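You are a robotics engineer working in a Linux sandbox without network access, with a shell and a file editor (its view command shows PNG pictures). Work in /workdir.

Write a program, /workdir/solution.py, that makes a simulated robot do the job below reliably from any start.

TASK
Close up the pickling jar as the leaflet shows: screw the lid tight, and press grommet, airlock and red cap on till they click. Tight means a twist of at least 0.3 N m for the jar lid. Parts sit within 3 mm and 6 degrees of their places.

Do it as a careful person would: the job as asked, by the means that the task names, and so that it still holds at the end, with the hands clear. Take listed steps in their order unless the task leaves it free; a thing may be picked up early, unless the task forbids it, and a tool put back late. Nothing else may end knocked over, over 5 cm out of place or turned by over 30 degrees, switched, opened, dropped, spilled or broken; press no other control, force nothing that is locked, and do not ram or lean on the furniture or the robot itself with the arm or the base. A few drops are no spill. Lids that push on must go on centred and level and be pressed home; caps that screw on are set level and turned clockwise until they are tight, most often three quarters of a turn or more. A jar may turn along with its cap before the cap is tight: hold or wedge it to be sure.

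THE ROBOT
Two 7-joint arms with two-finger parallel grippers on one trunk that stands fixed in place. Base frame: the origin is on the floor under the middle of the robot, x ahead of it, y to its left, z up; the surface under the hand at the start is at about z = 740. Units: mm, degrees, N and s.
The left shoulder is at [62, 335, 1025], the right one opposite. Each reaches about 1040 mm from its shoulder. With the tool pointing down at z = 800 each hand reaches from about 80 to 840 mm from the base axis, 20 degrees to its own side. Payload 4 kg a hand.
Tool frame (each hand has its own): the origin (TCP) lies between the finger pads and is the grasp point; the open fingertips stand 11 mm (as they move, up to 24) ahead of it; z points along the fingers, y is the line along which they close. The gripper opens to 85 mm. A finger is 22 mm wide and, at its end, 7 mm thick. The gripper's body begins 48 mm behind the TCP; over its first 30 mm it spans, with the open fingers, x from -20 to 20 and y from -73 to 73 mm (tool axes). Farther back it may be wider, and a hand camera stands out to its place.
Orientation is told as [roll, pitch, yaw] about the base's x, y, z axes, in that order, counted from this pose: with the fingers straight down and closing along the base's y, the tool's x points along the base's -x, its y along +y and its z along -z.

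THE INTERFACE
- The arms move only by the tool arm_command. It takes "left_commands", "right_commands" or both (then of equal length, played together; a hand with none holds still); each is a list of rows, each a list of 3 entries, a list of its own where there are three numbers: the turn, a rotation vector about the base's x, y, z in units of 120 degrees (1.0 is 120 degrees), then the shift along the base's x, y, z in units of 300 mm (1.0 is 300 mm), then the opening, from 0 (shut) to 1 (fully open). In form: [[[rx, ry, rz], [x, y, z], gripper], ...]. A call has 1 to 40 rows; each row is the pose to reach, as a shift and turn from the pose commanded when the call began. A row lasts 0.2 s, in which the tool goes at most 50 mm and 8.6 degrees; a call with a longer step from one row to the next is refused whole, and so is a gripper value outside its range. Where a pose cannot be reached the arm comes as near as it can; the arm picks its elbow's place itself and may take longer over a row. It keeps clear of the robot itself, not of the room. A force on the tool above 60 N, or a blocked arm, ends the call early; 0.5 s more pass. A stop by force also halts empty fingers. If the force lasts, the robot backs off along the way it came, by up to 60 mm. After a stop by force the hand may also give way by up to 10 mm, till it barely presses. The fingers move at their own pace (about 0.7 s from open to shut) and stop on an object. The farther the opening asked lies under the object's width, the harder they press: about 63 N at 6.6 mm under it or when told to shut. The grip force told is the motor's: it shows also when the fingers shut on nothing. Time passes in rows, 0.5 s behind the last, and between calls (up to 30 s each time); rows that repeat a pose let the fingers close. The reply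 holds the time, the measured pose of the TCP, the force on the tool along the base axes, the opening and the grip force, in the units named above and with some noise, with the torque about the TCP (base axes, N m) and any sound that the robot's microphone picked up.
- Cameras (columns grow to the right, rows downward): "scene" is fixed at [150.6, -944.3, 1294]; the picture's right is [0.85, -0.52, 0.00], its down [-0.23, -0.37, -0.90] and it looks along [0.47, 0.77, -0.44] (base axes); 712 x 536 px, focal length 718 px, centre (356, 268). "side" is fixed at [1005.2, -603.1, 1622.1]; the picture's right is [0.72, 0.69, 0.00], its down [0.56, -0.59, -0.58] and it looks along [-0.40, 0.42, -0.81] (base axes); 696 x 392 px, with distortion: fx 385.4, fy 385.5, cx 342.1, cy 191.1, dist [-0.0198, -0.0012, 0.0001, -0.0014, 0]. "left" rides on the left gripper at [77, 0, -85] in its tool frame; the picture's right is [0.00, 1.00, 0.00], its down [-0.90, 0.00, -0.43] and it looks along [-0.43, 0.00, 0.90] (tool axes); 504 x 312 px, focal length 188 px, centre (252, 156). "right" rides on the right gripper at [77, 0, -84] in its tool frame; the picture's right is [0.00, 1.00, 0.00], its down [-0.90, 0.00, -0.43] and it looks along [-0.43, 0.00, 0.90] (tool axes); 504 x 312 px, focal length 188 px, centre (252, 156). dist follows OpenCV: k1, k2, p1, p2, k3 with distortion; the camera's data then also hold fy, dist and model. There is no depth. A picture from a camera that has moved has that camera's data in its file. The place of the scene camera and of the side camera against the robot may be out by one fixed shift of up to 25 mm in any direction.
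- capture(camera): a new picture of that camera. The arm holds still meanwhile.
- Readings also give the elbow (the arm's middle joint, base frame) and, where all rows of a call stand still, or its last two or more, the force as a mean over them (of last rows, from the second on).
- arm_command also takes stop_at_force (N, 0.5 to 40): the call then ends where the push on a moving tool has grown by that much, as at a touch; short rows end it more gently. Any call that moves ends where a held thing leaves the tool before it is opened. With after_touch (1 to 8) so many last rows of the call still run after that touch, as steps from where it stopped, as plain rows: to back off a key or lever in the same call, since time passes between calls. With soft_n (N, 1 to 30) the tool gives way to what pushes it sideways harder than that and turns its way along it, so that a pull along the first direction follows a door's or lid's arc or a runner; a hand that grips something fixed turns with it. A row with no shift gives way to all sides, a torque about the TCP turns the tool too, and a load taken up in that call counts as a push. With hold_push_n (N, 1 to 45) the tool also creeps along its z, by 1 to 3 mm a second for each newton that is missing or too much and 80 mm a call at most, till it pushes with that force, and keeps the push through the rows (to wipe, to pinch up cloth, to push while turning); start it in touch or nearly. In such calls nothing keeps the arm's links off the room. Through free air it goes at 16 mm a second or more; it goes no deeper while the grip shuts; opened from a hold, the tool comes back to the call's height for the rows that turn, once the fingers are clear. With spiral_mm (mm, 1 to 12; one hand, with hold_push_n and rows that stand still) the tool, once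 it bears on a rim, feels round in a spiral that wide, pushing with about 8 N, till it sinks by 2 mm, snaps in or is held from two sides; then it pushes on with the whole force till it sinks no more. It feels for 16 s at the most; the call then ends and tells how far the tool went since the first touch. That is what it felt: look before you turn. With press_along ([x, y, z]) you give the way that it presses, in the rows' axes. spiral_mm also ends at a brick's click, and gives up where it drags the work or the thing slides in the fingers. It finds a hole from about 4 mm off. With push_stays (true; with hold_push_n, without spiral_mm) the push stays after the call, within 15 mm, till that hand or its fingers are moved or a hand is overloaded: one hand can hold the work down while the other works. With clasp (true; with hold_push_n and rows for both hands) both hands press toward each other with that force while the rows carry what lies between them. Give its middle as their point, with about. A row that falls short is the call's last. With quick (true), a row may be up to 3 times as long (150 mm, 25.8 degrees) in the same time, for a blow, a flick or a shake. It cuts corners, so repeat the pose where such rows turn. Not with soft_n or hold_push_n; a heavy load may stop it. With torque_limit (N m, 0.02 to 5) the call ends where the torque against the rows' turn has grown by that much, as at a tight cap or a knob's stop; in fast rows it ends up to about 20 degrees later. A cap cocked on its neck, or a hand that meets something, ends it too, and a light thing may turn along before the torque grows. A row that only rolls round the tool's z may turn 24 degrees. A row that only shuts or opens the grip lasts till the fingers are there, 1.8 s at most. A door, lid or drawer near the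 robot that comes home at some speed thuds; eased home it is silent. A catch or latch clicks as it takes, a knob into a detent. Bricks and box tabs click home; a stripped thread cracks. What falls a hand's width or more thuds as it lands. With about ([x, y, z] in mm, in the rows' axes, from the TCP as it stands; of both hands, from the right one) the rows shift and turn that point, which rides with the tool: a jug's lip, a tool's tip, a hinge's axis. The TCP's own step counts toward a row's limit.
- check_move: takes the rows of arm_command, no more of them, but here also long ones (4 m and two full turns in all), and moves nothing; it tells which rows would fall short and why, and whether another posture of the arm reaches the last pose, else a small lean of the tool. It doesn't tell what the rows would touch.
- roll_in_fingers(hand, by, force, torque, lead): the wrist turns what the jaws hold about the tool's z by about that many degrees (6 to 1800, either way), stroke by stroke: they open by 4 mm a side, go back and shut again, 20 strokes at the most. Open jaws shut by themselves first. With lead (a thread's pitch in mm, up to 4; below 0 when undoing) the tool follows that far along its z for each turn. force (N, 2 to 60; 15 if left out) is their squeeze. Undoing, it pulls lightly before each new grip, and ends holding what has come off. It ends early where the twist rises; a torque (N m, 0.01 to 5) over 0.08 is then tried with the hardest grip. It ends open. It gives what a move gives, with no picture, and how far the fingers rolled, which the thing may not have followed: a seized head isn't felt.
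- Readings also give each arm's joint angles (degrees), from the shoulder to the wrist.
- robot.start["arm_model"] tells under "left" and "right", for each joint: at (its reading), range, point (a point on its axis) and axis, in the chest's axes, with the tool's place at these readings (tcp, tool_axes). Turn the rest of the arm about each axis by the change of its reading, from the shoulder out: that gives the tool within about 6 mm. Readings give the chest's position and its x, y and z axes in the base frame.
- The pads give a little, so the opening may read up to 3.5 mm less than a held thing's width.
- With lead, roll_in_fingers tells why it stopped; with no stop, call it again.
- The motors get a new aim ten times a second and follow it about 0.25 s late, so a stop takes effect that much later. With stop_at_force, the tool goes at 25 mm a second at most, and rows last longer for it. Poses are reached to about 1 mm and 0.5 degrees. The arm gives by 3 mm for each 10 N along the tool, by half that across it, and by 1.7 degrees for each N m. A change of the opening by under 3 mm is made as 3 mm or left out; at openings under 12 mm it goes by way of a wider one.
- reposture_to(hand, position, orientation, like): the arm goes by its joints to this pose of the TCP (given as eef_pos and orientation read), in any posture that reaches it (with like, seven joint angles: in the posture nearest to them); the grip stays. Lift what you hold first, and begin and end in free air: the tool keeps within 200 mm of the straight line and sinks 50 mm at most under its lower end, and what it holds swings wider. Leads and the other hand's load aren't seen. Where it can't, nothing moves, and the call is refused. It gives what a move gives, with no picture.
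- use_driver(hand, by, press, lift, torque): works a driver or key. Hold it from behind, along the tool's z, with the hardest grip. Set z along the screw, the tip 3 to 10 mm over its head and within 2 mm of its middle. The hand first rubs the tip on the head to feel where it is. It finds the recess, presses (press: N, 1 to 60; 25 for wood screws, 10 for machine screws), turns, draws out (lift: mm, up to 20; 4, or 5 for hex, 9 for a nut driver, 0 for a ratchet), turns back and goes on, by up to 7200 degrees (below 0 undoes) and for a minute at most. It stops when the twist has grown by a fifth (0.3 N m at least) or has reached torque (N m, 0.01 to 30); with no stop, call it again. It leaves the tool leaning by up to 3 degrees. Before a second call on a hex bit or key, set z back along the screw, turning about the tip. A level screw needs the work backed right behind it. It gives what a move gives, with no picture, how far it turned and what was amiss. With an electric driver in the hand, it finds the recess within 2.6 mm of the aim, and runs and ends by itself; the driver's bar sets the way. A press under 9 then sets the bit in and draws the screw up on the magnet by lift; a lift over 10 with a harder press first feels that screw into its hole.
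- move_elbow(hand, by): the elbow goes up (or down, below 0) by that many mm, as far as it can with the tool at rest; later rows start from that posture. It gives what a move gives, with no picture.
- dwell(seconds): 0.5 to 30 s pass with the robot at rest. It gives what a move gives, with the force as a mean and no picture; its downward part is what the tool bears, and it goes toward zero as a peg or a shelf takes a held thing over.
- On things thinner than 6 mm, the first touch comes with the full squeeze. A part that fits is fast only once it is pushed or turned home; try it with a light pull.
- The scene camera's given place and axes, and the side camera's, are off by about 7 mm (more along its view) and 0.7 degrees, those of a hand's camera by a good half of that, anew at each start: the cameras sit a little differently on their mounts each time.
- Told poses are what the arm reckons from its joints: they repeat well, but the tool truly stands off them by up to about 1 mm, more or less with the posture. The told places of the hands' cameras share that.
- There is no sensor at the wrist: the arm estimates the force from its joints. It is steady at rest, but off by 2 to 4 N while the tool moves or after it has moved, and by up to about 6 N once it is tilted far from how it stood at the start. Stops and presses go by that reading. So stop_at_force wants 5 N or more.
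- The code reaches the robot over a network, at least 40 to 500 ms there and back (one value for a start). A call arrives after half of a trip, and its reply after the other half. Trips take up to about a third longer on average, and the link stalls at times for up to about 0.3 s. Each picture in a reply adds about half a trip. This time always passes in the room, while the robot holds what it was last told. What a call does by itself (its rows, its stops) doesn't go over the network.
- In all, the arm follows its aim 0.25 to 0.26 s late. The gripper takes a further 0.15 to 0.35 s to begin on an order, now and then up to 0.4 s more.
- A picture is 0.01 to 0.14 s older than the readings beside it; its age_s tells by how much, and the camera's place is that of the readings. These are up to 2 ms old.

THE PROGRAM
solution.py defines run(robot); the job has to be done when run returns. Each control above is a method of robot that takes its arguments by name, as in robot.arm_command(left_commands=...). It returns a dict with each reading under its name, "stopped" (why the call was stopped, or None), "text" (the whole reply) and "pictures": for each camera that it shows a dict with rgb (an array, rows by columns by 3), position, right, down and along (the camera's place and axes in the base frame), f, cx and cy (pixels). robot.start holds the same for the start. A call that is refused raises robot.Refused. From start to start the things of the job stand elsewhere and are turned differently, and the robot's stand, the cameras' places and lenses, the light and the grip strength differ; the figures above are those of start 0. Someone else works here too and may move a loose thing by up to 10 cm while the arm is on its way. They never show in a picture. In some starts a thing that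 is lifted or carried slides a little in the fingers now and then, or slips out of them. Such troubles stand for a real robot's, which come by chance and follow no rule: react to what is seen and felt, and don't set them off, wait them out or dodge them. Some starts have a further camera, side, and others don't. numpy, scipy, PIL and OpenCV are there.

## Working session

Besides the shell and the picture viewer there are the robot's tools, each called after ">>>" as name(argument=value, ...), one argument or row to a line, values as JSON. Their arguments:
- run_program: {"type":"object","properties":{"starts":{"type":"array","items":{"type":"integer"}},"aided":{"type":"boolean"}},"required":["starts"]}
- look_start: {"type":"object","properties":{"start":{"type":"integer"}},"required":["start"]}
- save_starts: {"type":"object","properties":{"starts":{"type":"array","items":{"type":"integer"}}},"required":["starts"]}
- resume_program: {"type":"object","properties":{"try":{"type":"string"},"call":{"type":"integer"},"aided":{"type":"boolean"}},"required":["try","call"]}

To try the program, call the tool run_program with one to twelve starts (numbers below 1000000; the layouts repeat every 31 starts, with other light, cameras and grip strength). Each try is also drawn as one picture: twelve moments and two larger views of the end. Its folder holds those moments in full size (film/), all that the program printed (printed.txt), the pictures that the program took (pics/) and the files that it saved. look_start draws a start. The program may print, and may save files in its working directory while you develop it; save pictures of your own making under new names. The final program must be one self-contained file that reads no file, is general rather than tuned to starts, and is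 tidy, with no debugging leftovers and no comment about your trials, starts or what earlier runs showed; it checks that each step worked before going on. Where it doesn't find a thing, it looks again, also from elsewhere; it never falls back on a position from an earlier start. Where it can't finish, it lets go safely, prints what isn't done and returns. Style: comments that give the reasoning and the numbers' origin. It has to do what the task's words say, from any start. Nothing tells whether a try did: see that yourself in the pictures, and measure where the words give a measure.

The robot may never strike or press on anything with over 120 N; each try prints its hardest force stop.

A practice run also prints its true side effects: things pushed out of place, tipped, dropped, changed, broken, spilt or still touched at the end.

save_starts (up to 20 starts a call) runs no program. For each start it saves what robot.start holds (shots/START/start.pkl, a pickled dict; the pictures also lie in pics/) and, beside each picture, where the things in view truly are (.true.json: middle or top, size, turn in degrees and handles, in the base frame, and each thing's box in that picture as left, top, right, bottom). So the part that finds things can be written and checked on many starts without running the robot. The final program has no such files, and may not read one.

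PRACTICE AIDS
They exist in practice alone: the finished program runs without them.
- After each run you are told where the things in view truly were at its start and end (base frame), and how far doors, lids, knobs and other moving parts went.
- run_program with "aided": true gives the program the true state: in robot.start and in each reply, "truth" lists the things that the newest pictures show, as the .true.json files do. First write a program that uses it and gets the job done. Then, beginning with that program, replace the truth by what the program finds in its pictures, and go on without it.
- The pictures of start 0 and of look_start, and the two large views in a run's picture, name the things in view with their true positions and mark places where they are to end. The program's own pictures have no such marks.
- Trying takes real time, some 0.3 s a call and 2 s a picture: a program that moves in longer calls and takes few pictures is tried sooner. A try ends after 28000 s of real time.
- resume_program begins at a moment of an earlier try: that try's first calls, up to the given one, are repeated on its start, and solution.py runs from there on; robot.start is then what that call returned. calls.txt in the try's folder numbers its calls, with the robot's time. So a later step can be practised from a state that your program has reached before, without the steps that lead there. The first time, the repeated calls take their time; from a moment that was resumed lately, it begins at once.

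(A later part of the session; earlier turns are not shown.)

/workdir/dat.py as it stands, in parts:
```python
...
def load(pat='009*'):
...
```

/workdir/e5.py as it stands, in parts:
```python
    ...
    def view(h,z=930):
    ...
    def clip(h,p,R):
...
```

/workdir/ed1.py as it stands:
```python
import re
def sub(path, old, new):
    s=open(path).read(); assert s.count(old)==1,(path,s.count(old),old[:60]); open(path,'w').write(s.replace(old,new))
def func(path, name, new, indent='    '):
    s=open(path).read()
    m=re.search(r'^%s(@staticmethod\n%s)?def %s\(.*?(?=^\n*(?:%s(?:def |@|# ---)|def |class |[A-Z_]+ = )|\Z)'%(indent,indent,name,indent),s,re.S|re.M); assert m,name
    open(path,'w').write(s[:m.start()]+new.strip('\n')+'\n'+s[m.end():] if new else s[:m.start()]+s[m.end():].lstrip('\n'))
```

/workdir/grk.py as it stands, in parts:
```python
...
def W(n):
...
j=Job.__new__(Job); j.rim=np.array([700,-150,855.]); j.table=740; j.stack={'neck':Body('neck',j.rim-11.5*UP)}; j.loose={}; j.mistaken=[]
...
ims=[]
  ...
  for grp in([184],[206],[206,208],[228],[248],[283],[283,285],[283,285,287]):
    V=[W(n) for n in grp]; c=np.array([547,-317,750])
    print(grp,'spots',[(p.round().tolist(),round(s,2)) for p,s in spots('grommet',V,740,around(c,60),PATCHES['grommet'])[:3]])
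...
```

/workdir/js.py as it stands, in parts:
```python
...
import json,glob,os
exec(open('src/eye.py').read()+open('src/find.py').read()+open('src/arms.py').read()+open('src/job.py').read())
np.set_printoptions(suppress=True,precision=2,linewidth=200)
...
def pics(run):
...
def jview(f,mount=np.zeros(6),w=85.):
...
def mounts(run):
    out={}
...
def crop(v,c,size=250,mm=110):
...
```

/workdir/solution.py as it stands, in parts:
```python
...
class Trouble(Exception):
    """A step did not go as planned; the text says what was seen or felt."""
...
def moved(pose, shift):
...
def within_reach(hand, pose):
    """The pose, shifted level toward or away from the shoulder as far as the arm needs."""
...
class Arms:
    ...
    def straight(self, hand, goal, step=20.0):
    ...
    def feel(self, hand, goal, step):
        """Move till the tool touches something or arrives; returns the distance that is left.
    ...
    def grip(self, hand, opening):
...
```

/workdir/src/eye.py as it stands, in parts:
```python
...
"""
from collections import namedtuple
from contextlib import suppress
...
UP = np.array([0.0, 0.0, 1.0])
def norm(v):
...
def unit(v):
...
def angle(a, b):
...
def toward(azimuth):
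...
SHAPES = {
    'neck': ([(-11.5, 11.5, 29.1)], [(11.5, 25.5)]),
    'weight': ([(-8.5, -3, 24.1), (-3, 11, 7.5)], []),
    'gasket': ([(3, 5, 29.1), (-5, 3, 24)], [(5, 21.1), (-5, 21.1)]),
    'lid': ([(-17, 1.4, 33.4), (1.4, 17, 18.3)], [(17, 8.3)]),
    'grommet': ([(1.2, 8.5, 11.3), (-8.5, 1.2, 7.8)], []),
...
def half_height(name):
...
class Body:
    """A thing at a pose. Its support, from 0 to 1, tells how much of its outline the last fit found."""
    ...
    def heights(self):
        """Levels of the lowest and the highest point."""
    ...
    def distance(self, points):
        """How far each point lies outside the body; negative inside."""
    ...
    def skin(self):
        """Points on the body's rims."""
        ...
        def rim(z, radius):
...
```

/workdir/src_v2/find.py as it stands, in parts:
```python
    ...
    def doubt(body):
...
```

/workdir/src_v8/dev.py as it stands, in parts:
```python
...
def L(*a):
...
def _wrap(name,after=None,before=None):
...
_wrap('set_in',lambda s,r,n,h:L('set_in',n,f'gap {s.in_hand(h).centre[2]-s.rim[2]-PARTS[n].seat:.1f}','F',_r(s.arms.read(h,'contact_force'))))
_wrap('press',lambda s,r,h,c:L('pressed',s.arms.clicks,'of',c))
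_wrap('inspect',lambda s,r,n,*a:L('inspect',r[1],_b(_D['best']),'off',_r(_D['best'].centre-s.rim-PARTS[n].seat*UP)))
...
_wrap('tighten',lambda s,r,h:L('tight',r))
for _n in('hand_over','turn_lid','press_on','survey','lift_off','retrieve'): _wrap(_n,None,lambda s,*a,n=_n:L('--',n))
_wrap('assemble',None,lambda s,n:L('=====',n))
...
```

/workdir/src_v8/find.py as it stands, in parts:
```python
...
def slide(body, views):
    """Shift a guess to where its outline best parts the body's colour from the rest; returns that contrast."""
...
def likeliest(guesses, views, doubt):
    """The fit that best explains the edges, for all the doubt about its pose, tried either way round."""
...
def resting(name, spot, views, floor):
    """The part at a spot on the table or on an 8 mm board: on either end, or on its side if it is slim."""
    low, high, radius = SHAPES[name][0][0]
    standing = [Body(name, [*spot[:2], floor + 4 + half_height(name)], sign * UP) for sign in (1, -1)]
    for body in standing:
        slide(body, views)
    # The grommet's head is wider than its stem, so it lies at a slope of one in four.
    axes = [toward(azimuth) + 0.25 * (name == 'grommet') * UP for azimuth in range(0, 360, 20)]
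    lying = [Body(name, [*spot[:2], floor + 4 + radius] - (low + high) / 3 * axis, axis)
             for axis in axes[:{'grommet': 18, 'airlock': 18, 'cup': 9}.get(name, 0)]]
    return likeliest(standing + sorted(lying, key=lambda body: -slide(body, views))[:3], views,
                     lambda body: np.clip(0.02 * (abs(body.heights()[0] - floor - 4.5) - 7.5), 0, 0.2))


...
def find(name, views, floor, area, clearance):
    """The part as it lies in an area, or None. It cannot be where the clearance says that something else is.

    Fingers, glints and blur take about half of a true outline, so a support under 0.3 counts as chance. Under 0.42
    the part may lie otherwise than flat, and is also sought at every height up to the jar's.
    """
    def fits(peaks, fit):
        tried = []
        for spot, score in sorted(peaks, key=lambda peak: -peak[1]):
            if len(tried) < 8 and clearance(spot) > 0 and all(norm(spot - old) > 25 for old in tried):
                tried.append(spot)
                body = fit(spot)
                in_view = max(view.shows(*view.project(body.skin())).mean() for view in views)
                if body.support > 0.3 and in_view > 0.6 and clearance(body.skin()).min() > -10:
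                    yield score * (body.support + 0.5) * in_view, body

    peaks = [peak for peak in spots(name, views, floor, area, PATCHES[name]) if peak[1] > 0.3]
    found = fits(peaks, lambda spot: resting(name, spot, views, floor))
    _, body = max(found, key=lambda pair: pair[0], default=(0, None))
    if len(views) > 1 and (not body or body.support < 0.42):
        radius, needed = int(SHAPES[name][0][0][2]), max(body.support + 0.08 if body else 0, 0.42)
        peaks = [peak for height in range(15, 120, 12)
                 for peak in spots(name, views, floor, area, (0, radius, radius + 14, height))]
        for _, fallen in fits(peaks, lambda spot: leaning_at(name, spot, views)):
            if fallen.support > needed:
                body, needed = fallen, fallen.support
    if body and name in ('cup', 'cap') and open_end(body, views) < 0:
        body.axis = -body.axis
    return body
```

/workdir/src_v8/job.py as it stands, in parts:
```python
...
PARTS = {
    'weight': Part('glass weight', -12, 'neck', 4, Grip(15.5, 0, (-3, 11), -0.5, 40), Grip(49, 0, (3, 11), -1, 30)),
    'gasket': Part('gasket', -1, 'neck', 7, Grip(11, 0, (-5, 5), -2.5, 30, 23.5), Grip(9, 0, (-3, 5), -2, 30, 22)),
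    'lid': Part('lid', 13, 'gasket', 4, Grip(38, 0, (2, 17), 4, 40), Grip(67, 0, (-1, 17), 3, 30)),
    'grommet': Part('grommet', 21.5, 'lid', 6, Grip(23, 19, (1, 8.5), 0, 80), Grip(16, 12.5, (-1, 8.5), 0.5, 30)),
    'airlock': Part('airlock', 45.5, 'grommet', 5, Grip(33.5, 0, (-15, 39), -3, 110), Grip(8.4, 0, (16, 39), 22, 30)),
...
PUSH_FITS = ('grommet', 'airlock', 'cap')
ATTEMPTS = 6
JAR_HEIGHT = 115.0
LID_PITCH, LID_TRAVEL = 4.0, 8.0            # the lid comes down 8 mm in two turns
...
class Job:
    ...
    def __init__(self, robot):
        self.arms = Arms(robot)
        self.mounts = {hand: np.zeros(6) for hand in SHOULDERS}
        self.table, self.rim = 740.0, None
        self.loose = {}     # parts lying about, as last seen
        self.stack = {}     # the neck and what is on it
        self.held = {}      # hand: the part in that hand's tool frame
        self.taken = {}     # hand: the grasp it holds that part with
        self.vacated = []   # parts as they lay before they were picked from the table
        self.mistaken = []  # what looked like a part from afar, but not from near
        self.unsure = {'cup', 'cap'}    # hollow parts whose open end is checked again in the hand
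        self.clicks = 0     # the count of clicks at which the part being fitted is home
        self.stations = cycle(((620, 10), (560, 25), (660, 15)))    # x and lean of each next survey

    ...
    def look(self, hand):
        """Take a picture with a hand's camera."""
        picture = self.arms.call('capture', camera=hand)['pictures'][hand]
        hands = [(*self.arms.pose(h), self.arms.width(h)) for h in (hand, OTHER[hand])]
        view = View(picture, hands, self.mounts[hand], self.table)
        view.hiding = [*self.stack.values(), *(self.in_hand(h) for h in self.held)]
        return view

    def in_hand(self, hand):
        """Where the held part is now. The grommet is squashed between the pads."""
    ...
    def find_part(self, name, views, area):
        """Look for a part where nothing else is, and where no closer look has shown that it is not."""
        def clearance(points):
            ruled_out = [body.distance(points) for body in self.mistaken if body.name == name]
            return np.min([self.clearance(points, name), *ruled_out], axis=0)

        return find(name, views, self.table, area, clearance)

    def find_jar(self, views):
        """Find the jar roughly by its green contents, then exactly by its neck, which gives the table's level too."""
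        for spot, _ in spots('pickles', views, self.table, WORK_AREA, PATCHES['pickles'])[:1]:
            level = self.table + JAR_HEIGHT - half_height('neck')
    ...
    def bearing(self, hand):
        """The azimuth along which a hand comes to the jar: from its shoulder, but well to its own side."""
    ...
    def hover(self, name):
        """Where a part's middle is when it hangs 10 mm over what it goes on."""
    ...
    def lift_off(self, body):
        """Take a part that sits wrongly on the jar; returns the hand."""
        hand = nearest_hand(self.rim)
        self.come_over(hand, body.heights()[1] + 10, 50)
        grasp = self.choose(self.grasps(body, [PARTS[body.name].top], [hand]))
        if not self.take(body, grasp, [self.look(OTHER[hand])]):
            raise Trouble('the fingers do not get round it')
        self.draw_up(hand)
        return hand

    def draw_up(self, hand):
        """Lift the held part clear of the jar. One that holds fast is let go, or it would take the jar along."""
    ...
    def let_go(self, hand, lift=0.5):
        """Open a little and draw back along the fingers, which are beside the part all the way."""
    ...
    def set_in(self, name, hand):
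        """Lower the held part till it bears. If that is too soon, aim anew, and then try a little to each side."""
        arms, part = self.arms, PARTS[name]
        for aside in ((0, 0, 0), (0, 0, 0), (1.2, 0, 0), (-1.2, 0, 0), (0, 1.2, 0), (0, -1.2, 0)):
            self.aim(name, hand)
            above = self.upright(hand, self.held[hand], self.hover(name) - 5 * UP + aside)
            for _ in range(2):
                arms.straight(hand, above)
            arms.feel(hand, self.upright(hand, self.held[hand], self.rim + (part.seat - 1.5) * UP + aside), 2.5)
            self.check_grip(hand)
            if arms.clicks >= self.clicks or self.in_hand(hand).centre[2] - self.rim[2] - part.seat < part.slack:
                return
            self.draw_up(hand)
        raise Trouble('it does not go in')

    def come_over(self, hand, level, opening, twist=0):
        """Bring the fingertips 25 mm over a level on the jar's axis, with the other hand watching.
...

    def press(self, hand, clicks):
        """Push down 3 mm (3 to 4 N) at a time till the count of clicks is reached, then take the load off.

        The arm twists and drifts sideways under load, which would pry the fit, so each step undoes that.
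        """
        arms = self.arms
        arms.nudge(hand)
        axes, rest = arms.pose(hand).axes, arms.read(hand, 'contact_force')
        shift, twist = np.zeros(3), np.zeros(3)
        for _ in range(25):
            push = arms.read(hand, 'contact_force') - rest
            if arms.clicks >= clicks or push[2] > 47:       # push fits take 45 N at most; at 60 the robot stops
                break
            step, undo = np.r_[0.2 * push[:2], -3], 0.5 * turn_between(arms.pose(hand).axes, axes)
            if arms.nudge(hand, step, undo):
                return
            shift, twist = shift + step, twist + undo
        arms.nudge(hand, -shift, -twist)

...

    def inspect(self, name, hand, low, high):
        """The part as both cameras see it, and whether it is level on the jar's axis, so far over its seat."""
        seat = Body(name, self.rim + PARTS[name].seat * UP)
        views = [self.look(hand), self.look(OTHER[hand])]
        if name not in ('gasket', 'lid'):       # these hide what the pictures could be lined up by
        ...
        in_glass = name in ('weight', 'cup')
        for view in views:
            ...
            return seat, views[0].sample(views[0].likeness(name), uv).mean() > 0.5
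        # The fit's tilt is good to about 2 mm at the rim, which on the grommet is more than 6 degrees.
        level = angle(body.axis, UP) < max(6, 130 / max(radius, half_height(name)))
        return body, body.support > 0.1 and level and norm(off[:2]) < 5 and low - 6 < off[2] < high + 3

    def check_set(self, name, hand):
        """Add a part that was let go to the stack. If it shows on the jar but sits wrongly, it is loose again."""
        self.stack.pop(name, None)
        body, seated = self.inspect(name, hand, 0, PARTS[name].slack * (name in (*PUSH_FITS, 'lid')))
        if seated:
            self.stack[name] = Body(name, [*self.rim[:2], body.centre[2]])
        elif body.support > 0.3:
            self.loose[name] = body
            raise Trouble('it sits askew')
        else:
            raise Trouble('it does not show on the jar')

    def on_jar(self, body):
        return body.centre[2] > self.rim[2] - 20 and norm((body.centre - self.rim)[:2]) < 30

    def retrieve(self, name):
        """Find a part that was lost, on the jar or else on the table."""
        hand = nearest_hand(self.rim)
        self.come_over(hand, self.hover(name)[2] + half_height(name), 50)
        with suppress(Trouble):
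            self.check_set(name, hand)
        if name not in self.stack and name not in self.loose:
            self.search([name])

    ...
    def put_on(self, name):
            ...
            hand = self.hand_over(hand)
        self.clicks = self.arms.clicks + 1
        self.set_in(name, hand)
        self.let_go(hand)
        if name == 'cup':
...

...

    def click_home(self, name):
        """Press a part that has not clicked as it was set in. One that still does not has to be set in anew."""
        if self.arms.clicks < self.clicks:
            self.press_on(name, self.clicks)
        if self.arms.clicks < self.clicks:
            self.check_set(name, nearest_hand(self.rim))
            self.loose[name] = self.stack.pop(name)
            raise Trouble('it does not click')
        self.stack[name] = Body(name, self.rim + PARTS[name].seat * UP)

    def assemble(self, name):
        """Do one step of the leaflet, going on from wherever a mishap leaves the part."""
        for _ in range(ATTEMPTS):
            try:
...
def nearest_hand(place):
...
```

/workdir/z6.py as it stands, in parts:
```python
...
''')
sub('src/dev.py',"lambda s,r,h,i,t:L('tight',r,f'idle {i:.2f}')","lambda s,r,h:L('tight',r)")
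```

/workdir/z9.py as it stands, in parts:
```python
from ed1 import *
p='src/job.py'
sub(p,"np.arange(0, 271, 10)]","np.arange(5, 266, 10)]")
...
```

View /workdir/v/a.png

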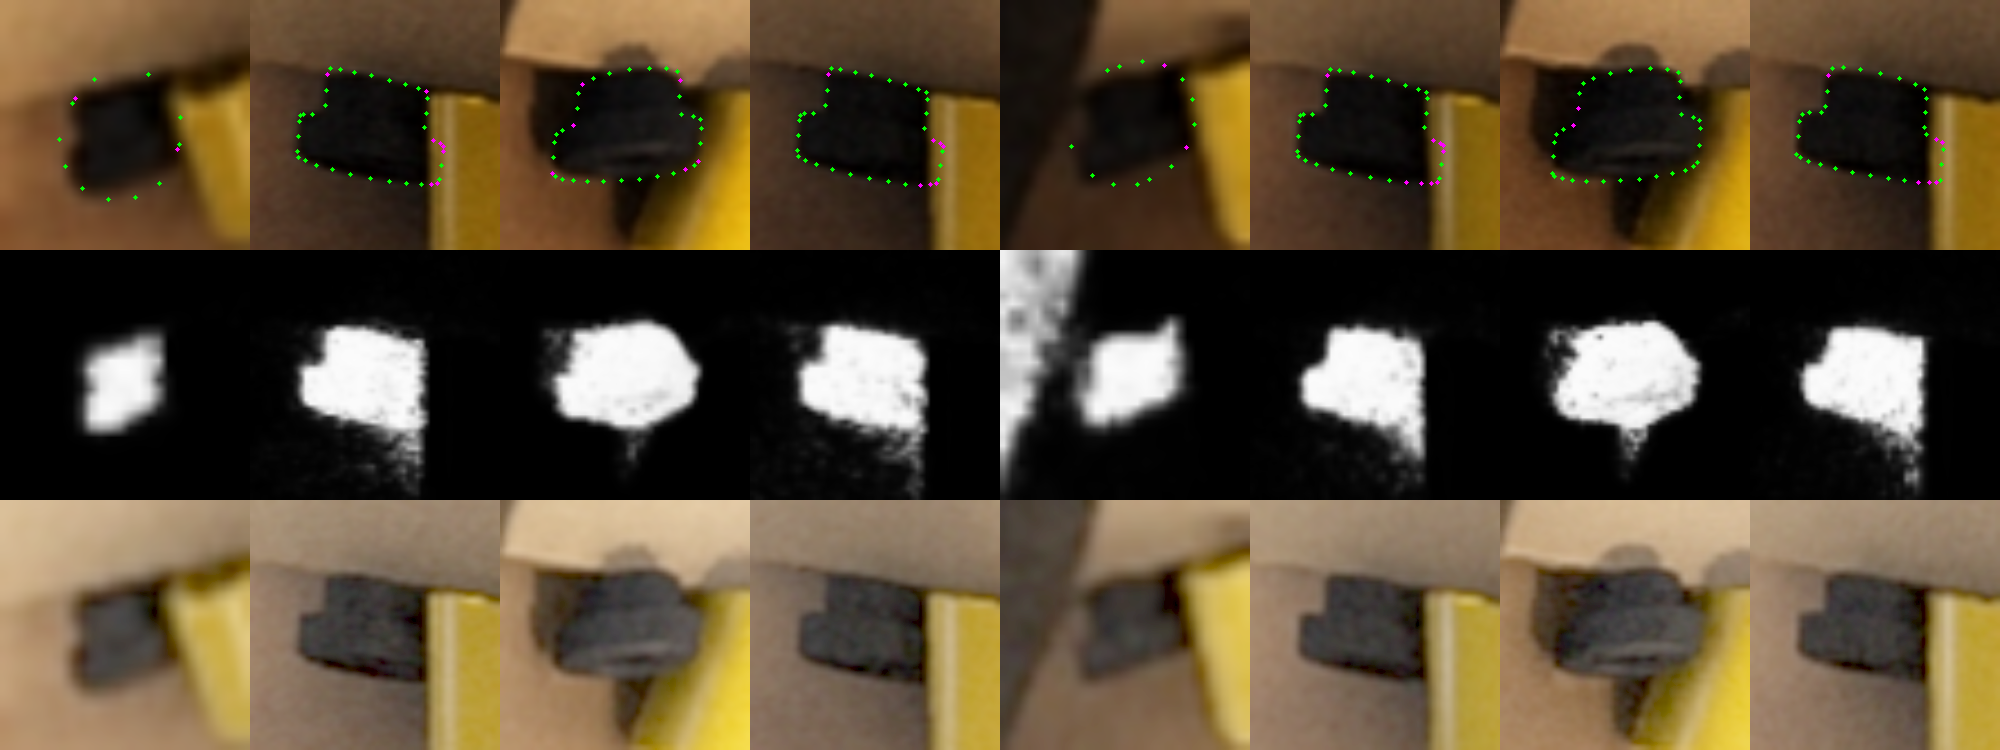

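```bash
cd /workdir && cp src_v8/eye.py src/eye.py && python - <<'E'
from ed1 import sub
sub('src/find.py',"""    Fingers, glints and blur take about half of a true outline, so a support under 0.3 counts as chance. Under 0.42
    the part may lie otherwise than flat, and is also sought at every height up to the jar's.
""","""    Fingers, glints and blur take about half of a true outline, so a support under 0.3 counts as chance. Shadow takes
    a third of the rest, which is allowed for where the patch of colour leaves no doubt. Under 0.42 the part may lie
    otherwise than flat, and is also sought at every height up to the jar's.
""")
sub('src/find.py',"""                if body.support > 0.3 and in_view > 0.6 and clearance(body.skin()).min() > -10:
""","""                if body.support > (0.2 if score > 0.8 else 0.3) and in_view > 0.6 and clearance(body.skin()).min() > -10:
""")
sub('src/job.py',"""        view.hiding = [*self.stack.values(), *(self.in_hand(h) for h in self.held)]
""","""        view.hiding = [*self.stack.values(), *self.loose.values(), *(self.in_hand(h) for h in self.held)]
""")
sub('src/job.py',"""        \"\"\"Look for a part where nothing else is, and where no closer look has shown that it is not.\"\"\"
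        def clearance(points):
            ruled_out = [body.distance(points) for body in self.mistaken if body.name == name]
            return np.min([self.clearance(points, name), *ruled_out], axis=0)
""","""        \"\"\"Look for a part where nothing else is, and where no closer look has shown that it is not.

        Away from the jar, nothing can prop a part up higher than the airlock stands on a board: 87 mm.
        \"\"\"
        def clearance(points):
            ruled_out = [body.distance(points) for body in self.mistaken if body.name == name]
            from_jar = np.linalg.norm((points - self.rim)[..., :2], axis=-1)
            headroom = np.maximum(self.table + 87 - points[..., 2], 90 - from_jar)
            return np.min([self.clearance(points, name), headroom, *ruled_out], axis=0)
""")
sub('src/job.py',"""        \"\"\"Find a part that was lost, on the jar or else on the table.\"\"\"
        hand = nearest_hand(self.rim)
        self.come_over(hand, self.hover(name)[2] + half_height(name), 50)
        with suppress(Trouble):
            self.check_set(name, hand)
""","""        \"\"\"Find a part that was lost: on the jar, if it has been carried at all, or else on the table.\"\"\"
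        if any(body.name == name for body in self.vacated):
            hand = nearest_hand(self.rim)
            self.come_over(hand, self.hover(name)[2] + half_height(name), 50)
            with suppress(Trouble):
                self.check_set(name, hand)
""")
E
sed -i 's/    V=\[W(n) for n in grp\]; c=np.array/    V=[W(n) for n in grp]; [setattr(v,"hiding",list(j.loose.values())) for v in V]; c=np.array/' grk.py; python grk.py | grep -v -e spots -e '   rest'; cat runs/027_start150583/printed.txt; ls runs/027_start150583/pics | grep png | tr '\n' ' '; cat capj.py
```

```text
weight [ 585.3 -197.5  749.7] ax [0.01 0.   1.  ] s0.72
gasket [665.  106.4 751.4] ax [0.   0.02 1.  ] s0.69
lid [ 571.5 -109.8  755.5] ax [0. 0. 1.] s0.64
grommet [ 545.3 -318.7  747.6] ax [-0.91  0.14  0.4 ] s0.42
airlock [ 752.5 -244.5  756.2] ax [-0.91  0.4   0.01] s0.60
cup [ 534.1 -340.8  748.9] ax [-0.98  0.2   0.07] s0.43
cap [ 610.6 -414.4  752.1] ax [ 0.05 -0.01  1.  ] s0.69
   find grommet [ 541.6 -316.2  747.8] ax [-0.33 -0.07 -0.94] s0.58
   find grommet [ 546.  -319.   750.7] ax [-0.96  0.1   0.26] s0.49
   find grommet [ 545.8 -319.   751.4] ax [ 0.14 -0.06 -0.99] s0.28
   find grommet [ 546.1 -320.4  752.2] ax [-0.97  0.09  0.23] s0.48
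   find grommet [ 548.5 -323.3  758.7] ax [-0.94  0.07  0.33] s0.41
   find grommet [ 545.8 -317.4  748.3] ax [-0.95  0.08  0.29] s0.55
   find grommet [ 546.3 -318.7  749.8] ax [-0.96  0.06  0.25] s0.37
   find grommet [ 546.1 -318.7  749.8] ax [-0.96  0.07  0.27] s0.40
[194, 196, 200, 202] grommet [ 544.3 -319.2  745.8] ax [ 0.15 -0.06  0.99] s0.40
[217, 219, 222, 225] grommet [ 543.5 -321.   748.3] ax [-0.26 -0.03 -0.96] s0.36
[237, 239, 243, 245] grommet [ 545.4 -318.8  747.9] ax [-0.91  0.13  0.39] s0.40
[261, 263, 267, 269] grommet [ 544.8 -318.2  751.6] ax [-0.04 -0.2  -0.98] s0.42
[272, 274, 278, 280] grommet [ 543.9 -319.9  746.3] ax [-0.89  0.22  0.39] s0.37
grommet: it does not go in
The jar is closed up.
000_left.png 000_right.png 000_scene.png 000_side.png 006_left.png 009_right.png 016_right.png 018_right.png 022_left.png 025_left.png 029_right.png 031_right.png 035_right.png 043_right.png 044_left.png 053_right.png 054_left.png 059_left.png 062_left.png 065_left.png 073_left.png 074_right.png 076_left.png 077_right.png 084_left.png 085_right.png 091_right.png 093_right.png 096_right.png 104_right.png 105_left.png 107_right.png 108_left.png 115_right.png 116_left.png 118_right.png 119_left.png 170_right.png 171_left.png 175_right.png 177_right.png 180_right.png 187_right.png 188_left.png 190_right.png 191_left.png 194_right.png 195_left.png 202_right.png 203_left.png 205_right.png 206_left.png 208_right.png 209_left.png 217_right.png 218_left.png 220_right.png 221_left.png 223_right.png 224_left.png 232_right.png 233_left.png 235_right.png 236_left.png 244_right.png 245_left.png 247_right.png 248_left.png 250_right.png 251_left.png 258_right.png 259_left.png 262_right.png 263_left.png 278_right.png 280_right.png 284_right.png 290_right.png 291_left.png 293_right.png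 294_left.png 302_right.png 303_left.png 318_right.png 320_right.png 323_right.png 330_right.png 331_left.png 333_right.png 334_left.png 341_right.png 342_left.png 344_right.png 345_left.png 353_right.png 354_left.png 370_right.png 372_right.png 375_right.png 381_right.png 382_left.png 384_right.png 385_left.png 395_right.png 396_left.png 398_right.png 399_left.png 402_right.png 404_right.png 407_right.png 414_right.png 415_left.png 417_right.png 418_left.png 425_right.png 426_left.png from js import *
import sys
run=sys.argv[1]; y=float(sys.argv[2]); M=mounts(run); print(M)
P=pics(run); ims=[]
for f in P[-int(sys.argv[3]):]:
    h='left' if 'left' in f else 'right'
    v=jview(f,M[h]); im=crop(v,[700,y,935],200,80); cv2.putText(im,f[-13:-4].lstrip('/'),(3,14),0,.5,(0,255,255)); ims.append(im)
while len(ims)%10: ims.append(ims[0]*0)
cv2.imwrite('v/a.png',np.vstack([np.hstack(ims[i:i+10]) for i in range(0,len(ims),10)]))
```

```bash
cd /workdir && cat > grk2.py <<'E'
from grk import *
import time
def resting2(name, spot, views, floor, K):
    low, high, radius = SHAPES[name][0][0]
    standing = [Body(name, [*spot[:2], floor + 4 + half_height(name)], sign * UP) for sign in (1, -1)]
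    for body in standing:
        slide(body, views)
    axes = [toward(azimuth) + 0.25 * (name == 'grommet') * UP for azimuth in range(0, 360, 20)]
    lying = [Body(name, [*spot[:2], floor + 4 + radius] - (low + high) / 3 * axis, axis)
             for axis in axes[:{'grommet': 18, 'airlock': 18, 'cup': 9}.get(name, 0)]]
    return likeliest(standing + sorted(lying, key=lambda body: -slide(body, views))[:K], views,
                     lambda body: np.clip(0.02 * (abs(body.heights()[0] - floor - 4.5) - 7.5), 0, 0.2))
rng=np.random.default_rng(0); T=unit([-.96,.06,.26])
for grp in([206,208],[228,208],[283,285],[184,206],[248,285],[283,285,287]):
    V=[W(n) for n in grp]
    for v in V: v.hiding=list(j.loose.values())
    for K in (3,6,9):
        t=time.time(); R=[resting2('grommet',np.array([546,-318,750])+np.r_[rng.normal(0,2,2),0],V,740,K) for _ in range(6)]
        print(grp,K,[f'{angle(b.axis,T):.0f}/{b.support:.2f}' for b in R],round((time.time()-t)/6,2))
E
python grk2.py | tail -18
cat > a1.py <<'E'
from js import *
run='027_start150583'; M=mounts(run); ims=[]
P=[f for f in pics(run) if 175<=int(os.path.basename(f)[:3])<=303]
for f in P:
    h='left' if 'left' in f else 'right'; n=int(os.path.basename(f)[:3])
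    v=jview(f,M[h]); im=crop(v,[700,Y:=float(os.environ['Y']),893],180,80) if n not in(175,177,180,278,280,284) else cv2.resize(v.rgb[...,::-1].astype('u1'),(180,180)); cv2.putText(im,f[-13:-4].lstrip('/'),(3,14),0,.5,(0,255,255)); ims.append(im)
while len(ims)%11: ims.append(ims[0]*0)
cv2.imwrite('v/a.png',np.vstack([np.hstack(ims[i:i+11]) for i in range(0,len(ims),11)]))
E
python - <<'E'
import pickle
A=pickle.load(open('/workdir/allt.pkl','rb')); L=150583%31; print(L); t=A[L]
print(t['pickling jar'] if isinstance(t,dict) else t)
print(t['grommet'])
E
```

```text
[206, 208] 3 ['113/0.28', '1/0.37', '1/0.37', '1/0.37', '1/0.36', '1/0.37'] 0.14
[206, 208] 6 ['1/0.37', '1/0.37', '1/0.37', '1/0.37', '1/0.37', '1/0.37'] 0.19
[206, 208] 9 ['1/0.37', '1/0.37', '1/0.36', '1/0.37', '1/0.37', '1/0.37'] 0.23
[228, 208] 3 ['1/0.37', '1/0.37', '1/0.37', '1/0.37', '121/0.28', '1/0.37'] 0.13
[228, 208] 6 ['1/0.37', '1/0.37', '1/0.37', '1/0.37', '1/0.37', '1/0.37'] 0.17
[228, 208] 9 ['1/0.37', '1/0.37', '1/0.37', '1/0.37', '1/0.37', '1/0.37'] 0.21
[283, 285] 3 ['1/0.37', '0/0.37', '126/0.31', '0/0.37', '1/0.38', '0/0.37'] 0.14
[283, 285] 6 ['1/0.37', '1/0.37', '0/0.37', '1/0.37', '1/0.37', '1/0.37'] 0.17
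[283, 285] 9 ['1/0.37', '1/0.37', '1/0.37', '0/0.37', '1/0.37', '0/0.37'] 0.21
[184, 206] 3 ['2/0.49', '80/0.36', '2/0.48', '2/0.49', '2/0.49', '2/0.49'] 0.14
[184, 206] 6 ['2/0.48', '2/0.48', '2/0.48', '2/0.48', '2/0.48', '2/0.48'] 0.17
[184, 206] 9 ['2/0.48', '2/0.48', '2/0.48', '2/0.48', '3/0.48', '2/0.48'] 0.21
[248, 285] 3 ['2/0.36', '109/0.31', '113/0.32', '2/0.36', '2/0.36', '2/0.36'] 0.14
[248, 285] 6 ['2/0.36', '2/0.36', '2/0.36', '2/0.35', '2/0.35', '2/0.36'] 0.17
[248, 285] 9 ['2/0.36', '2/0.36', '2/0.36', '2/0.35', '2/0.36', '2/0.36'] 0.21
[283, 285, 287] 3 ['1/0.40', '1/0.40', '1/0.40', '1/0.40', '1/0.40', '1/0.40'] 0.21
[283, 285, 287] 6 ['1/0.40', '1/0.40', '1/0.40', '1/0.40', '1/0.40', '1/0.40'] 0.26
[283, 285, 287] 9 ['1/0.40', '1/0.40', '1/0.40', '1/0.40', '1/0.40', '1/0.40'] 0.32
16
{'name': 'pickling jar', 'centre': [700.0, -100.0, 797.0], 'size': [80.0, 80.0, 115.0], 'yaw': -90.0, 'tilt': 0, 'foot_top_z': [740.0, 855.0], 'box': [162, 157, 210, 207]}
{'name': 'grommet', 'centre': [770.0, -485.0, 748.0], 'size': [23.0, 22.0, 17.0], 'yaw': 2.0, 'tilt': 0, 'foot_top_z': [740.0, 757.0], 'box': [41, 188, 55, 198]}
```

```bash
cd /workdir && python - <<'E'
from ed1 import sub
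sub('src/find.py',"key=lambda body: -slide(body, views))[:3], views,","key=lambda body: -slide(body, views))[:6], views,")
E
Y=-100 python a1.py; sed -n 181,303p runs/027_start150583/calls.txt | awk '{printf "%s:%s%s ", $1,$2,($4=="capture"?"C":"")}'
```

```text
181:356.4 182:358.4 183:360.5 184:360.8C 185:361.1C 186:363.6 187:363.8C 188:364.2C 189:366.4 190:366.6C 191:367.0C 192:368.4 193:369.5 194:371.5 195:373.1 196:374.8 197:376.9 198:377.2C 199:377.5C 200:380.1 201:380.3C 202:380.7C 203:382.3 204:383.4 205:385.4 206:387.2 207:389.2 208:391.3 209:391.5C 210:391.9C 211:394.4 212:394.6C 213:395.0C 214:397.4 215:397.6C 216:398.0C 217:399.5 218:400.6 219:402.6 220:404.1 221:405.8 222:408.0 223:408.2C 224:408.5C 225:411.1 226:411.3C 227:411.6C 228:413.0 229:414.1 230:416.2 231:417.9 232:419.9 233:425.3 234:428.5 235:431.2 236:433.0 237:434.7 238:439.5 239:444.2 240:448.6 241:448.8C 242:452.1 243:452.4C 244:453.7 245:457.4 246:457.6C 247:459.1 248:461.6 249:462.9 250:465.6 251:470.9 252:471.2C 253:471.5C 254:474.6 255:474.8C 256:475.1C 257:476.6 258:477.8 259:480.2 260:481.3 261:483.1 262:484.8 263:485.0C 264:485.3C 265:488.5 266:491.4 267:492.6 268:493.9 269:495.2 270:496.5 271:497.9 272:499.2 273:500.5 274:501.8 275:503.4 276:509.1 277:513.0 278:513.3C 279:516.6 280:516.8C 281:517.9 282:523.9 283:524.1C 284:525.4 285:527.9 286:529.7 287:535.7 288:541.0 289:541.3C 290:541.6C 291:544.1 292:544.3C 293:544.7C 294:546.3 295:547.4 296:549.2 297:550.9 298:552.6 299:554.7 300:555.0C 301:555.3C 302:558.0 303:558.2C 
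```

View /workdir/v/a.png

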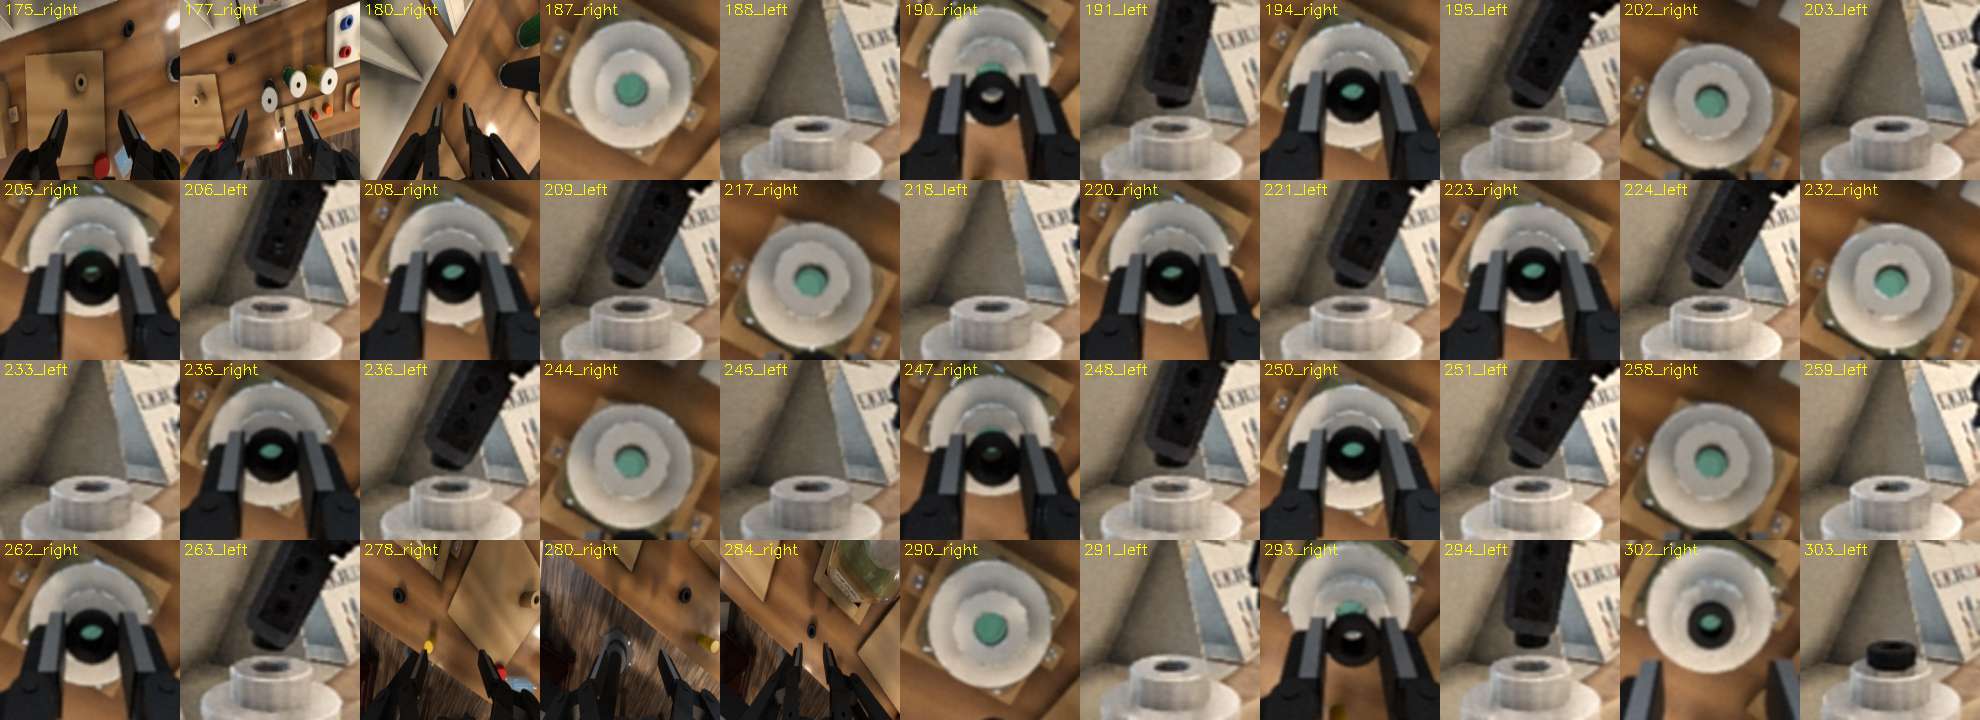

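```bash
cd /workdir && python capk.py; grep -h "inspect" runs/0{19,21,22}_*/dbg.txt | grep -E " cap " | sed -E 's/.*inspect (\w+) cap [^t]*tilt ([0-9.]+) sup ([0-9.]+).*off (.*)/\1 \2 \3 \4/' | sort -k2 -n | tail -8; for n in gasket lid grommet airlock weight; do echo $n; grep -h "inspect" runs/0{19,21,22}_*/dbg.txt | grep -E "e $n " | sed -E 's/.*inspect (\w+) \w+ [^t]*tilt ([0-9.]+) sup ([0-9.]+).*off (.*)/\1 \2 \3 \4/' | sort -k2 -n | tail -4; done
```

```text
305 False [-0.7  -0.59 -0.88] [ 0.06 -0.1   0.99] 7.0 0.54
329 False [-1.05 -0.56 -0.88] [ 0.06 -0.11  0.99] 7.1 0.57
352 False [-1.16 -0.72 -0.81] [ 0.07 -0.1   0.99] 7.0 0.56
376 False [-0.83 -0.38 -0.9 ] [ 0.07 -0.1   0.99] 7.1 0.57
399 False [-0.53 -0.39 -0.78] [ 0.07 -0.1   0.99] 7.0 0.58
422 False [-1.08 -0.52 -0.71] [ 0.07 -0.1   0.99] 7.0 0.54
367 True [-0.51 -0.1   0.21] [ 0.07 -0.08  0.99] 6.0 0.61
390 True [-0.33 -0.01  1.95] [0.   0.01 1.  ] 0.8 0.64
True 0.5 0.71 [-0.1,-0.2,2.0]
True 0.6 0.69 [0.6,-0.2,1.5]
True 0.6 0.76 [0.2,-0.2,1.4]
True 0.7 0.78 [0.2,-0.6,1.5]
True 0.8 0.68 [-0.1,-0.3,2.2]
True 0.9 0.68 [-0.1,-0.3,0.7]
True 1.5 0.74 [0.4,0.2,1.0]
True 6.2 0.62 [-0.4,-0.5,-0.9]
gasket
True 1.5 0.68 [-0.5,0.4,-0.3]
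True 1.7 0.58 [-0.6,-0.3,0.6]
True 1.8 0.66 [-0.4,-1.0,-0.2]
True 2.4 0.55 [-0.2,-0.7,-1.7]
lid
False 2.0 0.06 [5.9,-2.9,25.1]
True 2.1 0.41 [0.0,0.1,3.2]
True 2.2 0.48 [1.8,0.0,0.7]
False 8.6 0.05 [6.9,-2.7,21.1]
grommet
True 2.0 0.77 [-0.3,0.0,0.8]
True 2.1 0.71 [-0.4,-0.3,0.6]
True 2.4 0.71 [-0.3,0.2,0.8]
True 3.6 0.73 [0.1,0.4,1.0]
airlock
True 0.6 0.35 [1.3,0.7,1.3]
True 0.8 0.29 [1.5,0.4,1.2]
True 1.2 0.36 [1.3,-0.7,1.0]
weight
```

```bash
cd /workdir && python - <<'E'
from ed1 import sub, func
J='src/job.py'
sub('src/eye.py',"from collections import namedtuple","from collections import Counter, namedtuple")
sub(J,"ATTEMPTS = 6\n","ATTEMPTS = 10\n")
sub(J,"""        self.clicks = 0     # the count of clicks at which the part being fitted is home
""","""        self.alarms = Counter()         # how often each part has looked askew on the jar
        self.clicks = 1     # the count of clicks at which the next push fit is home, and all under it too
""")
sub(J,"""        self.draw_up(hand)
        return hand
""","""        if self.clicked():
            self.let_go(hand)
            raise Trouble('it clicked as the fingers closed on it, so it stays')
        before = self.arms.clicks
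        self.draw_up(hand)
        self.clicks -= max(before - self.arms.clicks, 0)        # what pops out now had gone home unheard
        return hand
""")
sub(J,"if arms.clicks >= self.clicks or self.in_hand","if self.clicked() or self.in_hand")
sub(J,"""    def press(self, hand, clicks):
        \"\"\"Push down 3 mm (3 to 4 N) at a time till the count of clicks is reached, then take the load off.
""","""    def press(self, hand):
        \"\"\"Push down 3 mm (3 to 4 N) at a time till it clicks, then take the load off.
""")
sub(J,"            if arms.clicks >= clicks or push[2] > 47:       # push fits","            if self.clicked() or push[2] > 47:      # push fits")
func(J,'press_on','''
    def press_on(self, name, ahead):
        """Press the top part home with the fingertips: shut, or spread on the open airlock's rim.

        A part that is still gripped cannot follow the jerk of the click, and may pop out again.
        Fingertips that lean bear on their rear edge; they are set so far ahead as brings that near the axis.
        """
        hand = nearest_hand(self.rim)
        pose = self.come_over(hand, self.stack[name].heights()[1], 20 if name == 'airlock' else 0)
        pose = moved(pose, ahead * unit(pose.axes[:, 2] * [1, 1, 0]) * (angle(pose.axes[:, 2], -UP) > 1))
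        self.arms.straight(hand, moved(pose, 12 * UP))
        self.arms.feel(hand, moved(pose, -3 * UP), 3)
        self.press(hand)
        self.arms.straight(hand, within_reach(hand, moved(pose, 30 * UP)))
        self.arms.grip(hand, 50)
''')
sub(J,"""    def inspect(self, name, hand, low, high):
""","""    def clicked(self):
        return self.arms.clicks >= self.clicks

    def inspect(self, name, hand, low, high, leeway=1.0):
""")
sub(J,"""        # The fit's tilt is good to about 2 mm at the rim, which on the grommet is more than 6 degrees.
        level = angle(body.axis, UP) < max(6, 130 / max(radius, half_height(name)))
        return body, body.support > 0.1 and level and norm(off[:2]) < 5 and low - 6 < off[2] < high + 3
""","""        # The task allows 6 degrees. A glint can tip a small part's fit by more, and pressing sets such a part straight.
        level = angle(body.axis, UP) < leeway * (6 if radius > 20 else 10)
        near = norm(off[:2]) < 5 * leeway and low - 6 * leeway < off[2] < high + 3 * leeway
        return body, body.support > 0.1 and level and near
""")
func(J,'check_set','''
    def check_set(self, name, hand):
        """Add a part that was let go to the stack. If it shows on the jar but sits wrongly, it is loose again.

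        The more often it looks askew after it was set in anew, the likelier it is that the pictures are at fault.
        """
        self.stack.pop(name, None)
        slack = PARTS[name].slack * (name in (*PUSH_FITS, 'lid'))
        body, seated = self.inspect(name, hand, 0, slack, 1 + 0.15 * self.alarms[name])
        if seated or name in PUSH_FITS and self.clicked():
            self.stack[name] = Body(name, [*self.rim[:2], body.centre[2]])
        elif body.support > 0.3:
            self.loose[name] = body
            self.alarms[name] += 1
            raise Trouble('it sits askew')
        else:
            raise Trouble('it does not show on the jar')
''')
sub(J,"""        self.clicks = self.arms.clicks + 1
        self.set_in(name, hand)
""","""        self.set_in(name, hand)
""")
func(J,'click_home','''
    def click_home(self, name):
        """Press a part till it clicks, first on its axis and then beside it. If it does not, it is set in anew."""
        for ahead in (8, 0):        # a finger's edge lies 11 mm from its middle, and is rounded
            if not self.clicked():
                self.press_on(name, ahead)
        if not self.clicked():
            self.check_set(name, nearest_hand(self.rim))
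            self.loose[name] = self.stack.pop(name)
            raise Trouble('it does not click')
        self.stack[name] = Body(name, self.rim + PARTS[name].seat * UP)
        self.clicks = self.arms.clicks + 1
''')
sub('src/dev.py',"_wrap('press',lambda s,r,h,c:L('pressed',s.arms.clicks,'of',c))","_wrap('press',lambda s,r,h:L('pressed',s.arms.clicks,'of',s.clicks))")
E
./mk.sh; awk 'length>120' solution.py; cat cupj.py
```

```text
1705 solution.py
                if body.support > (0.2 if score > 0.8 else 0.3) and in_view > 0.6 and clearance(body.skin()).min() > -10:
from js import *
T={70282:(-100,-2,-1),398685:(-100,0,-1),636180:(-150,0,0),848852:(-100,-1,-1),389383:(-200,-2,-1),115647:(-150,-2,-2),677482:(-100,-1,-1),65180:(-100,-1,0),349983:(-100,0,-1),244324:(-100,0,0),708415:(-100,0,-1),93598:(-150,-2,-2)}
rows=[]
for s,(y,dx,dy) in T.items():
    run=f'026_start{s}'; M=mounts(run); print(s,'true',dx,dy); row=[]
    for f in pics(run)[-34:]:
        if 'right' not in f: continue
        v=jview(f,M['right'],41.)
        if norm(v.place[:2]-[700,y])>110 or v.place[2]<1000: continue
        seat=np.array([700,y,913.5])
        lid=Body('lid',[700,y,860]); v.hiding=[Body('airlock',[700,y,901])]; lid.fit([v],(6,4,3,2.5,2.5),loose=(1.5,.2))
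        v.hiding=[]
        cup=Body('cup',seat).fit([v],WIDE,loose=(4,.5))
        if cup.support<.3: continue
        al=Body('airlock',[700,y,901]).fit([v],(6,4,3,2.5,2.5),loose=(2,.2))
        def lev(b,z,top):
            sight=b.centre+top*UP-v.place; o=b.centre-[700,y,z]; return (o-o[2]/sight[2]*sight)[:2]
        c,l,a=lev(cup,913.5,16.4),lev(lid,860,0),lev(al,900.5,39.5)
        print('  ',f[-13:-4],'cam',v.place-[700,y,0],'cup',c,f'{cup.support:.2f}','lid',l,f'{lid.support:.2f}','air',a,f'{al.support:.2f}','cup-lid',c-l,'cup-air',c-a)
        row.append(crop(v,[700,y,925],160,70))
    rows.append(np.hstack((row+[row[0]*0]*8)[:6]))
cv2.imwrite('v/a.png',np.hstack([np.vstack(rows[:6]),np.vstack(rows[6:])]))
```

```bash
cd /workdir && python - <<'E'
from ed1 import sub, func
J='src/job.py'
sub('src/find.py',"""                if body.support > (0.2 if score > 0.8 else 0.3) and in_view > 0.6 and clearance(body.skin()).min() > -10:
""","""                outlined = body.support > (0.2 if score > 0.8 else 0.3)
                if outlined and in_view > 0.6 and clearance(body.skin()).min() > -10:
""")
sub(J,"""        arms, part = self.arms, PARTS[name]
        for aside in ((0, 0, 0), (0, 0, 0), (1.2, 0, 0), (-1.2, 0, 0), (0, 1.2, 0), (0, -1.2, 0)):
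""","""        arms, part = self.arms, PARTS[name]
        ahead = toward(self.bearing(hand)) * (name == 'cup')        # the cup lands about 1 mm toward the hand
        for aside in ahead + [(0, 0, 0), (0, 0, 0), (1.2, 0, 0), (-1.2, 0, 0), (0, 1.2, 0), (0, -1.2, 0)]:
""")
E
./mk.sh; awk 'length>120' solution.py; ./mk.sh dev; cat stub.py | head -40; python - <<'E'
import random,pickle
A=pickle.load(open('/workdir/allt.pkl','rb'))
print({L:A[L]['pickling jar']['centre'][1] for L in range(31) if 'pickling jar' in A[L]})
random.seed(9); print([31*random.randrange(200,30000)+30 for _ in range(3)])
E
```

```text
1707 solution.py
1784 solution.py
from lg import *
class Stub:
    class Refused(Exception): pass
    def __init__(s):
        s.p={h:home(h) for h in OTHER}; s.w={h:85. for h in OTHER}; s.start=s.reply(); s.path=[]
    def reply(s):
        r={'stopped':None}
        for h in OTHER:
            r[h+'_eef_pos']=s.p[h].place; r[h+'_orientation']=Rotation.from_matrix(s.p[h].axes@DOWN_AXES).as_euler('xyz',degrees=True)
            r[h+'_grip_width']=s.w[h]; r[h+'_grip_force']=3; r[h+'_joint angles']=[0]*7
        return r
    def check_move(s,**k): return {}
    def arm_command(s,**k):
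        for h in OTHER:
            p0=s.p[h]
            for t,d,o in k.get(h+'_commands',[]):
                n=Pose(p0.place+np.array(d)*300,turn(np.array(t)*120)@p0.axes)
                assert norm(n.place-s.p[h].place)<50 and norm(turn_between(s.p[h].axes,n.axes))<(8.6 if norm(n.place-s.p[h].place)>.1 else 24)
                s.p[h]=n; s.w[h]=o*85 or s.hard; s.path.append((dict(s.p),dict(s.w)))
        return s.reply()
def mk():
    s=Stub(); j=Job(s); j.rim=np.array([700,-150,855.]); j.stack['neck']=Body('neck',j.rim-11.5*UP); j.look=lambda h:None; j.refit=lambda h,v:None
    return s,j
if __name__=='__main__':
  from scipy.spatial import cKDTree
  for name in PARTS:
    for c in ([600,100,0],[600,-350,0]):
        s,j=mk(); b=Body(name,np.array(c)+(740+half_height(name))*UP,-UP); j.loose[name]=b
        g=j.options(b,True)[0]; s.hard=g.grip.width; j.go_near(g); j.close_on(b,g); s.path=[]; s.hard=PARTS[name].top.width
        j.gripping=lambda h:True
        try: t=j.hand_over(g.hand)
        except Trouble as e: print(name,e); continue
        gap=min(cKDTree(placed(hand_points(round(w['left']))[0],[p['left']])[0]).query(placed(hand_points(round(w['right']))[0],[p['right']])[0])[0].min() for p,w in s.path)
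        low=min(placed(hand_points(85)[0],[p[t]])[0][:,2].min() for p,w in s.path); k=j.taken[t]
        print(name,g.hand,g.slant,'taker slant',k.slant,'z',k.pose.axes[:,2],'x',k.pose.axes[:,0],'bend',round(wrist_bend(t,k.pose)),'gap',round(gap,1),'low',round(low),j.held[t].axis)
{0: -200.0, 1: -100.0, 2: -100.0, 3: -100.0, 4: -100.0, 5: -100.0, 6: -100.0, 7: -100.0, 9: -150.0, 11: -100.0, 12: -150.0, 13: -100.0, 15: -100.0, 16: -100.0, 17: -150.0, 18: -100.0, 19: -100.0, 20: -100.0, 21: -100.0, 22: -100.0, 25: -100.0, 26: -100.0, 27: -100.0, 28: -200.0, 29: -150.0, 30: -150.0}
[476531, 629113, 385422]
```

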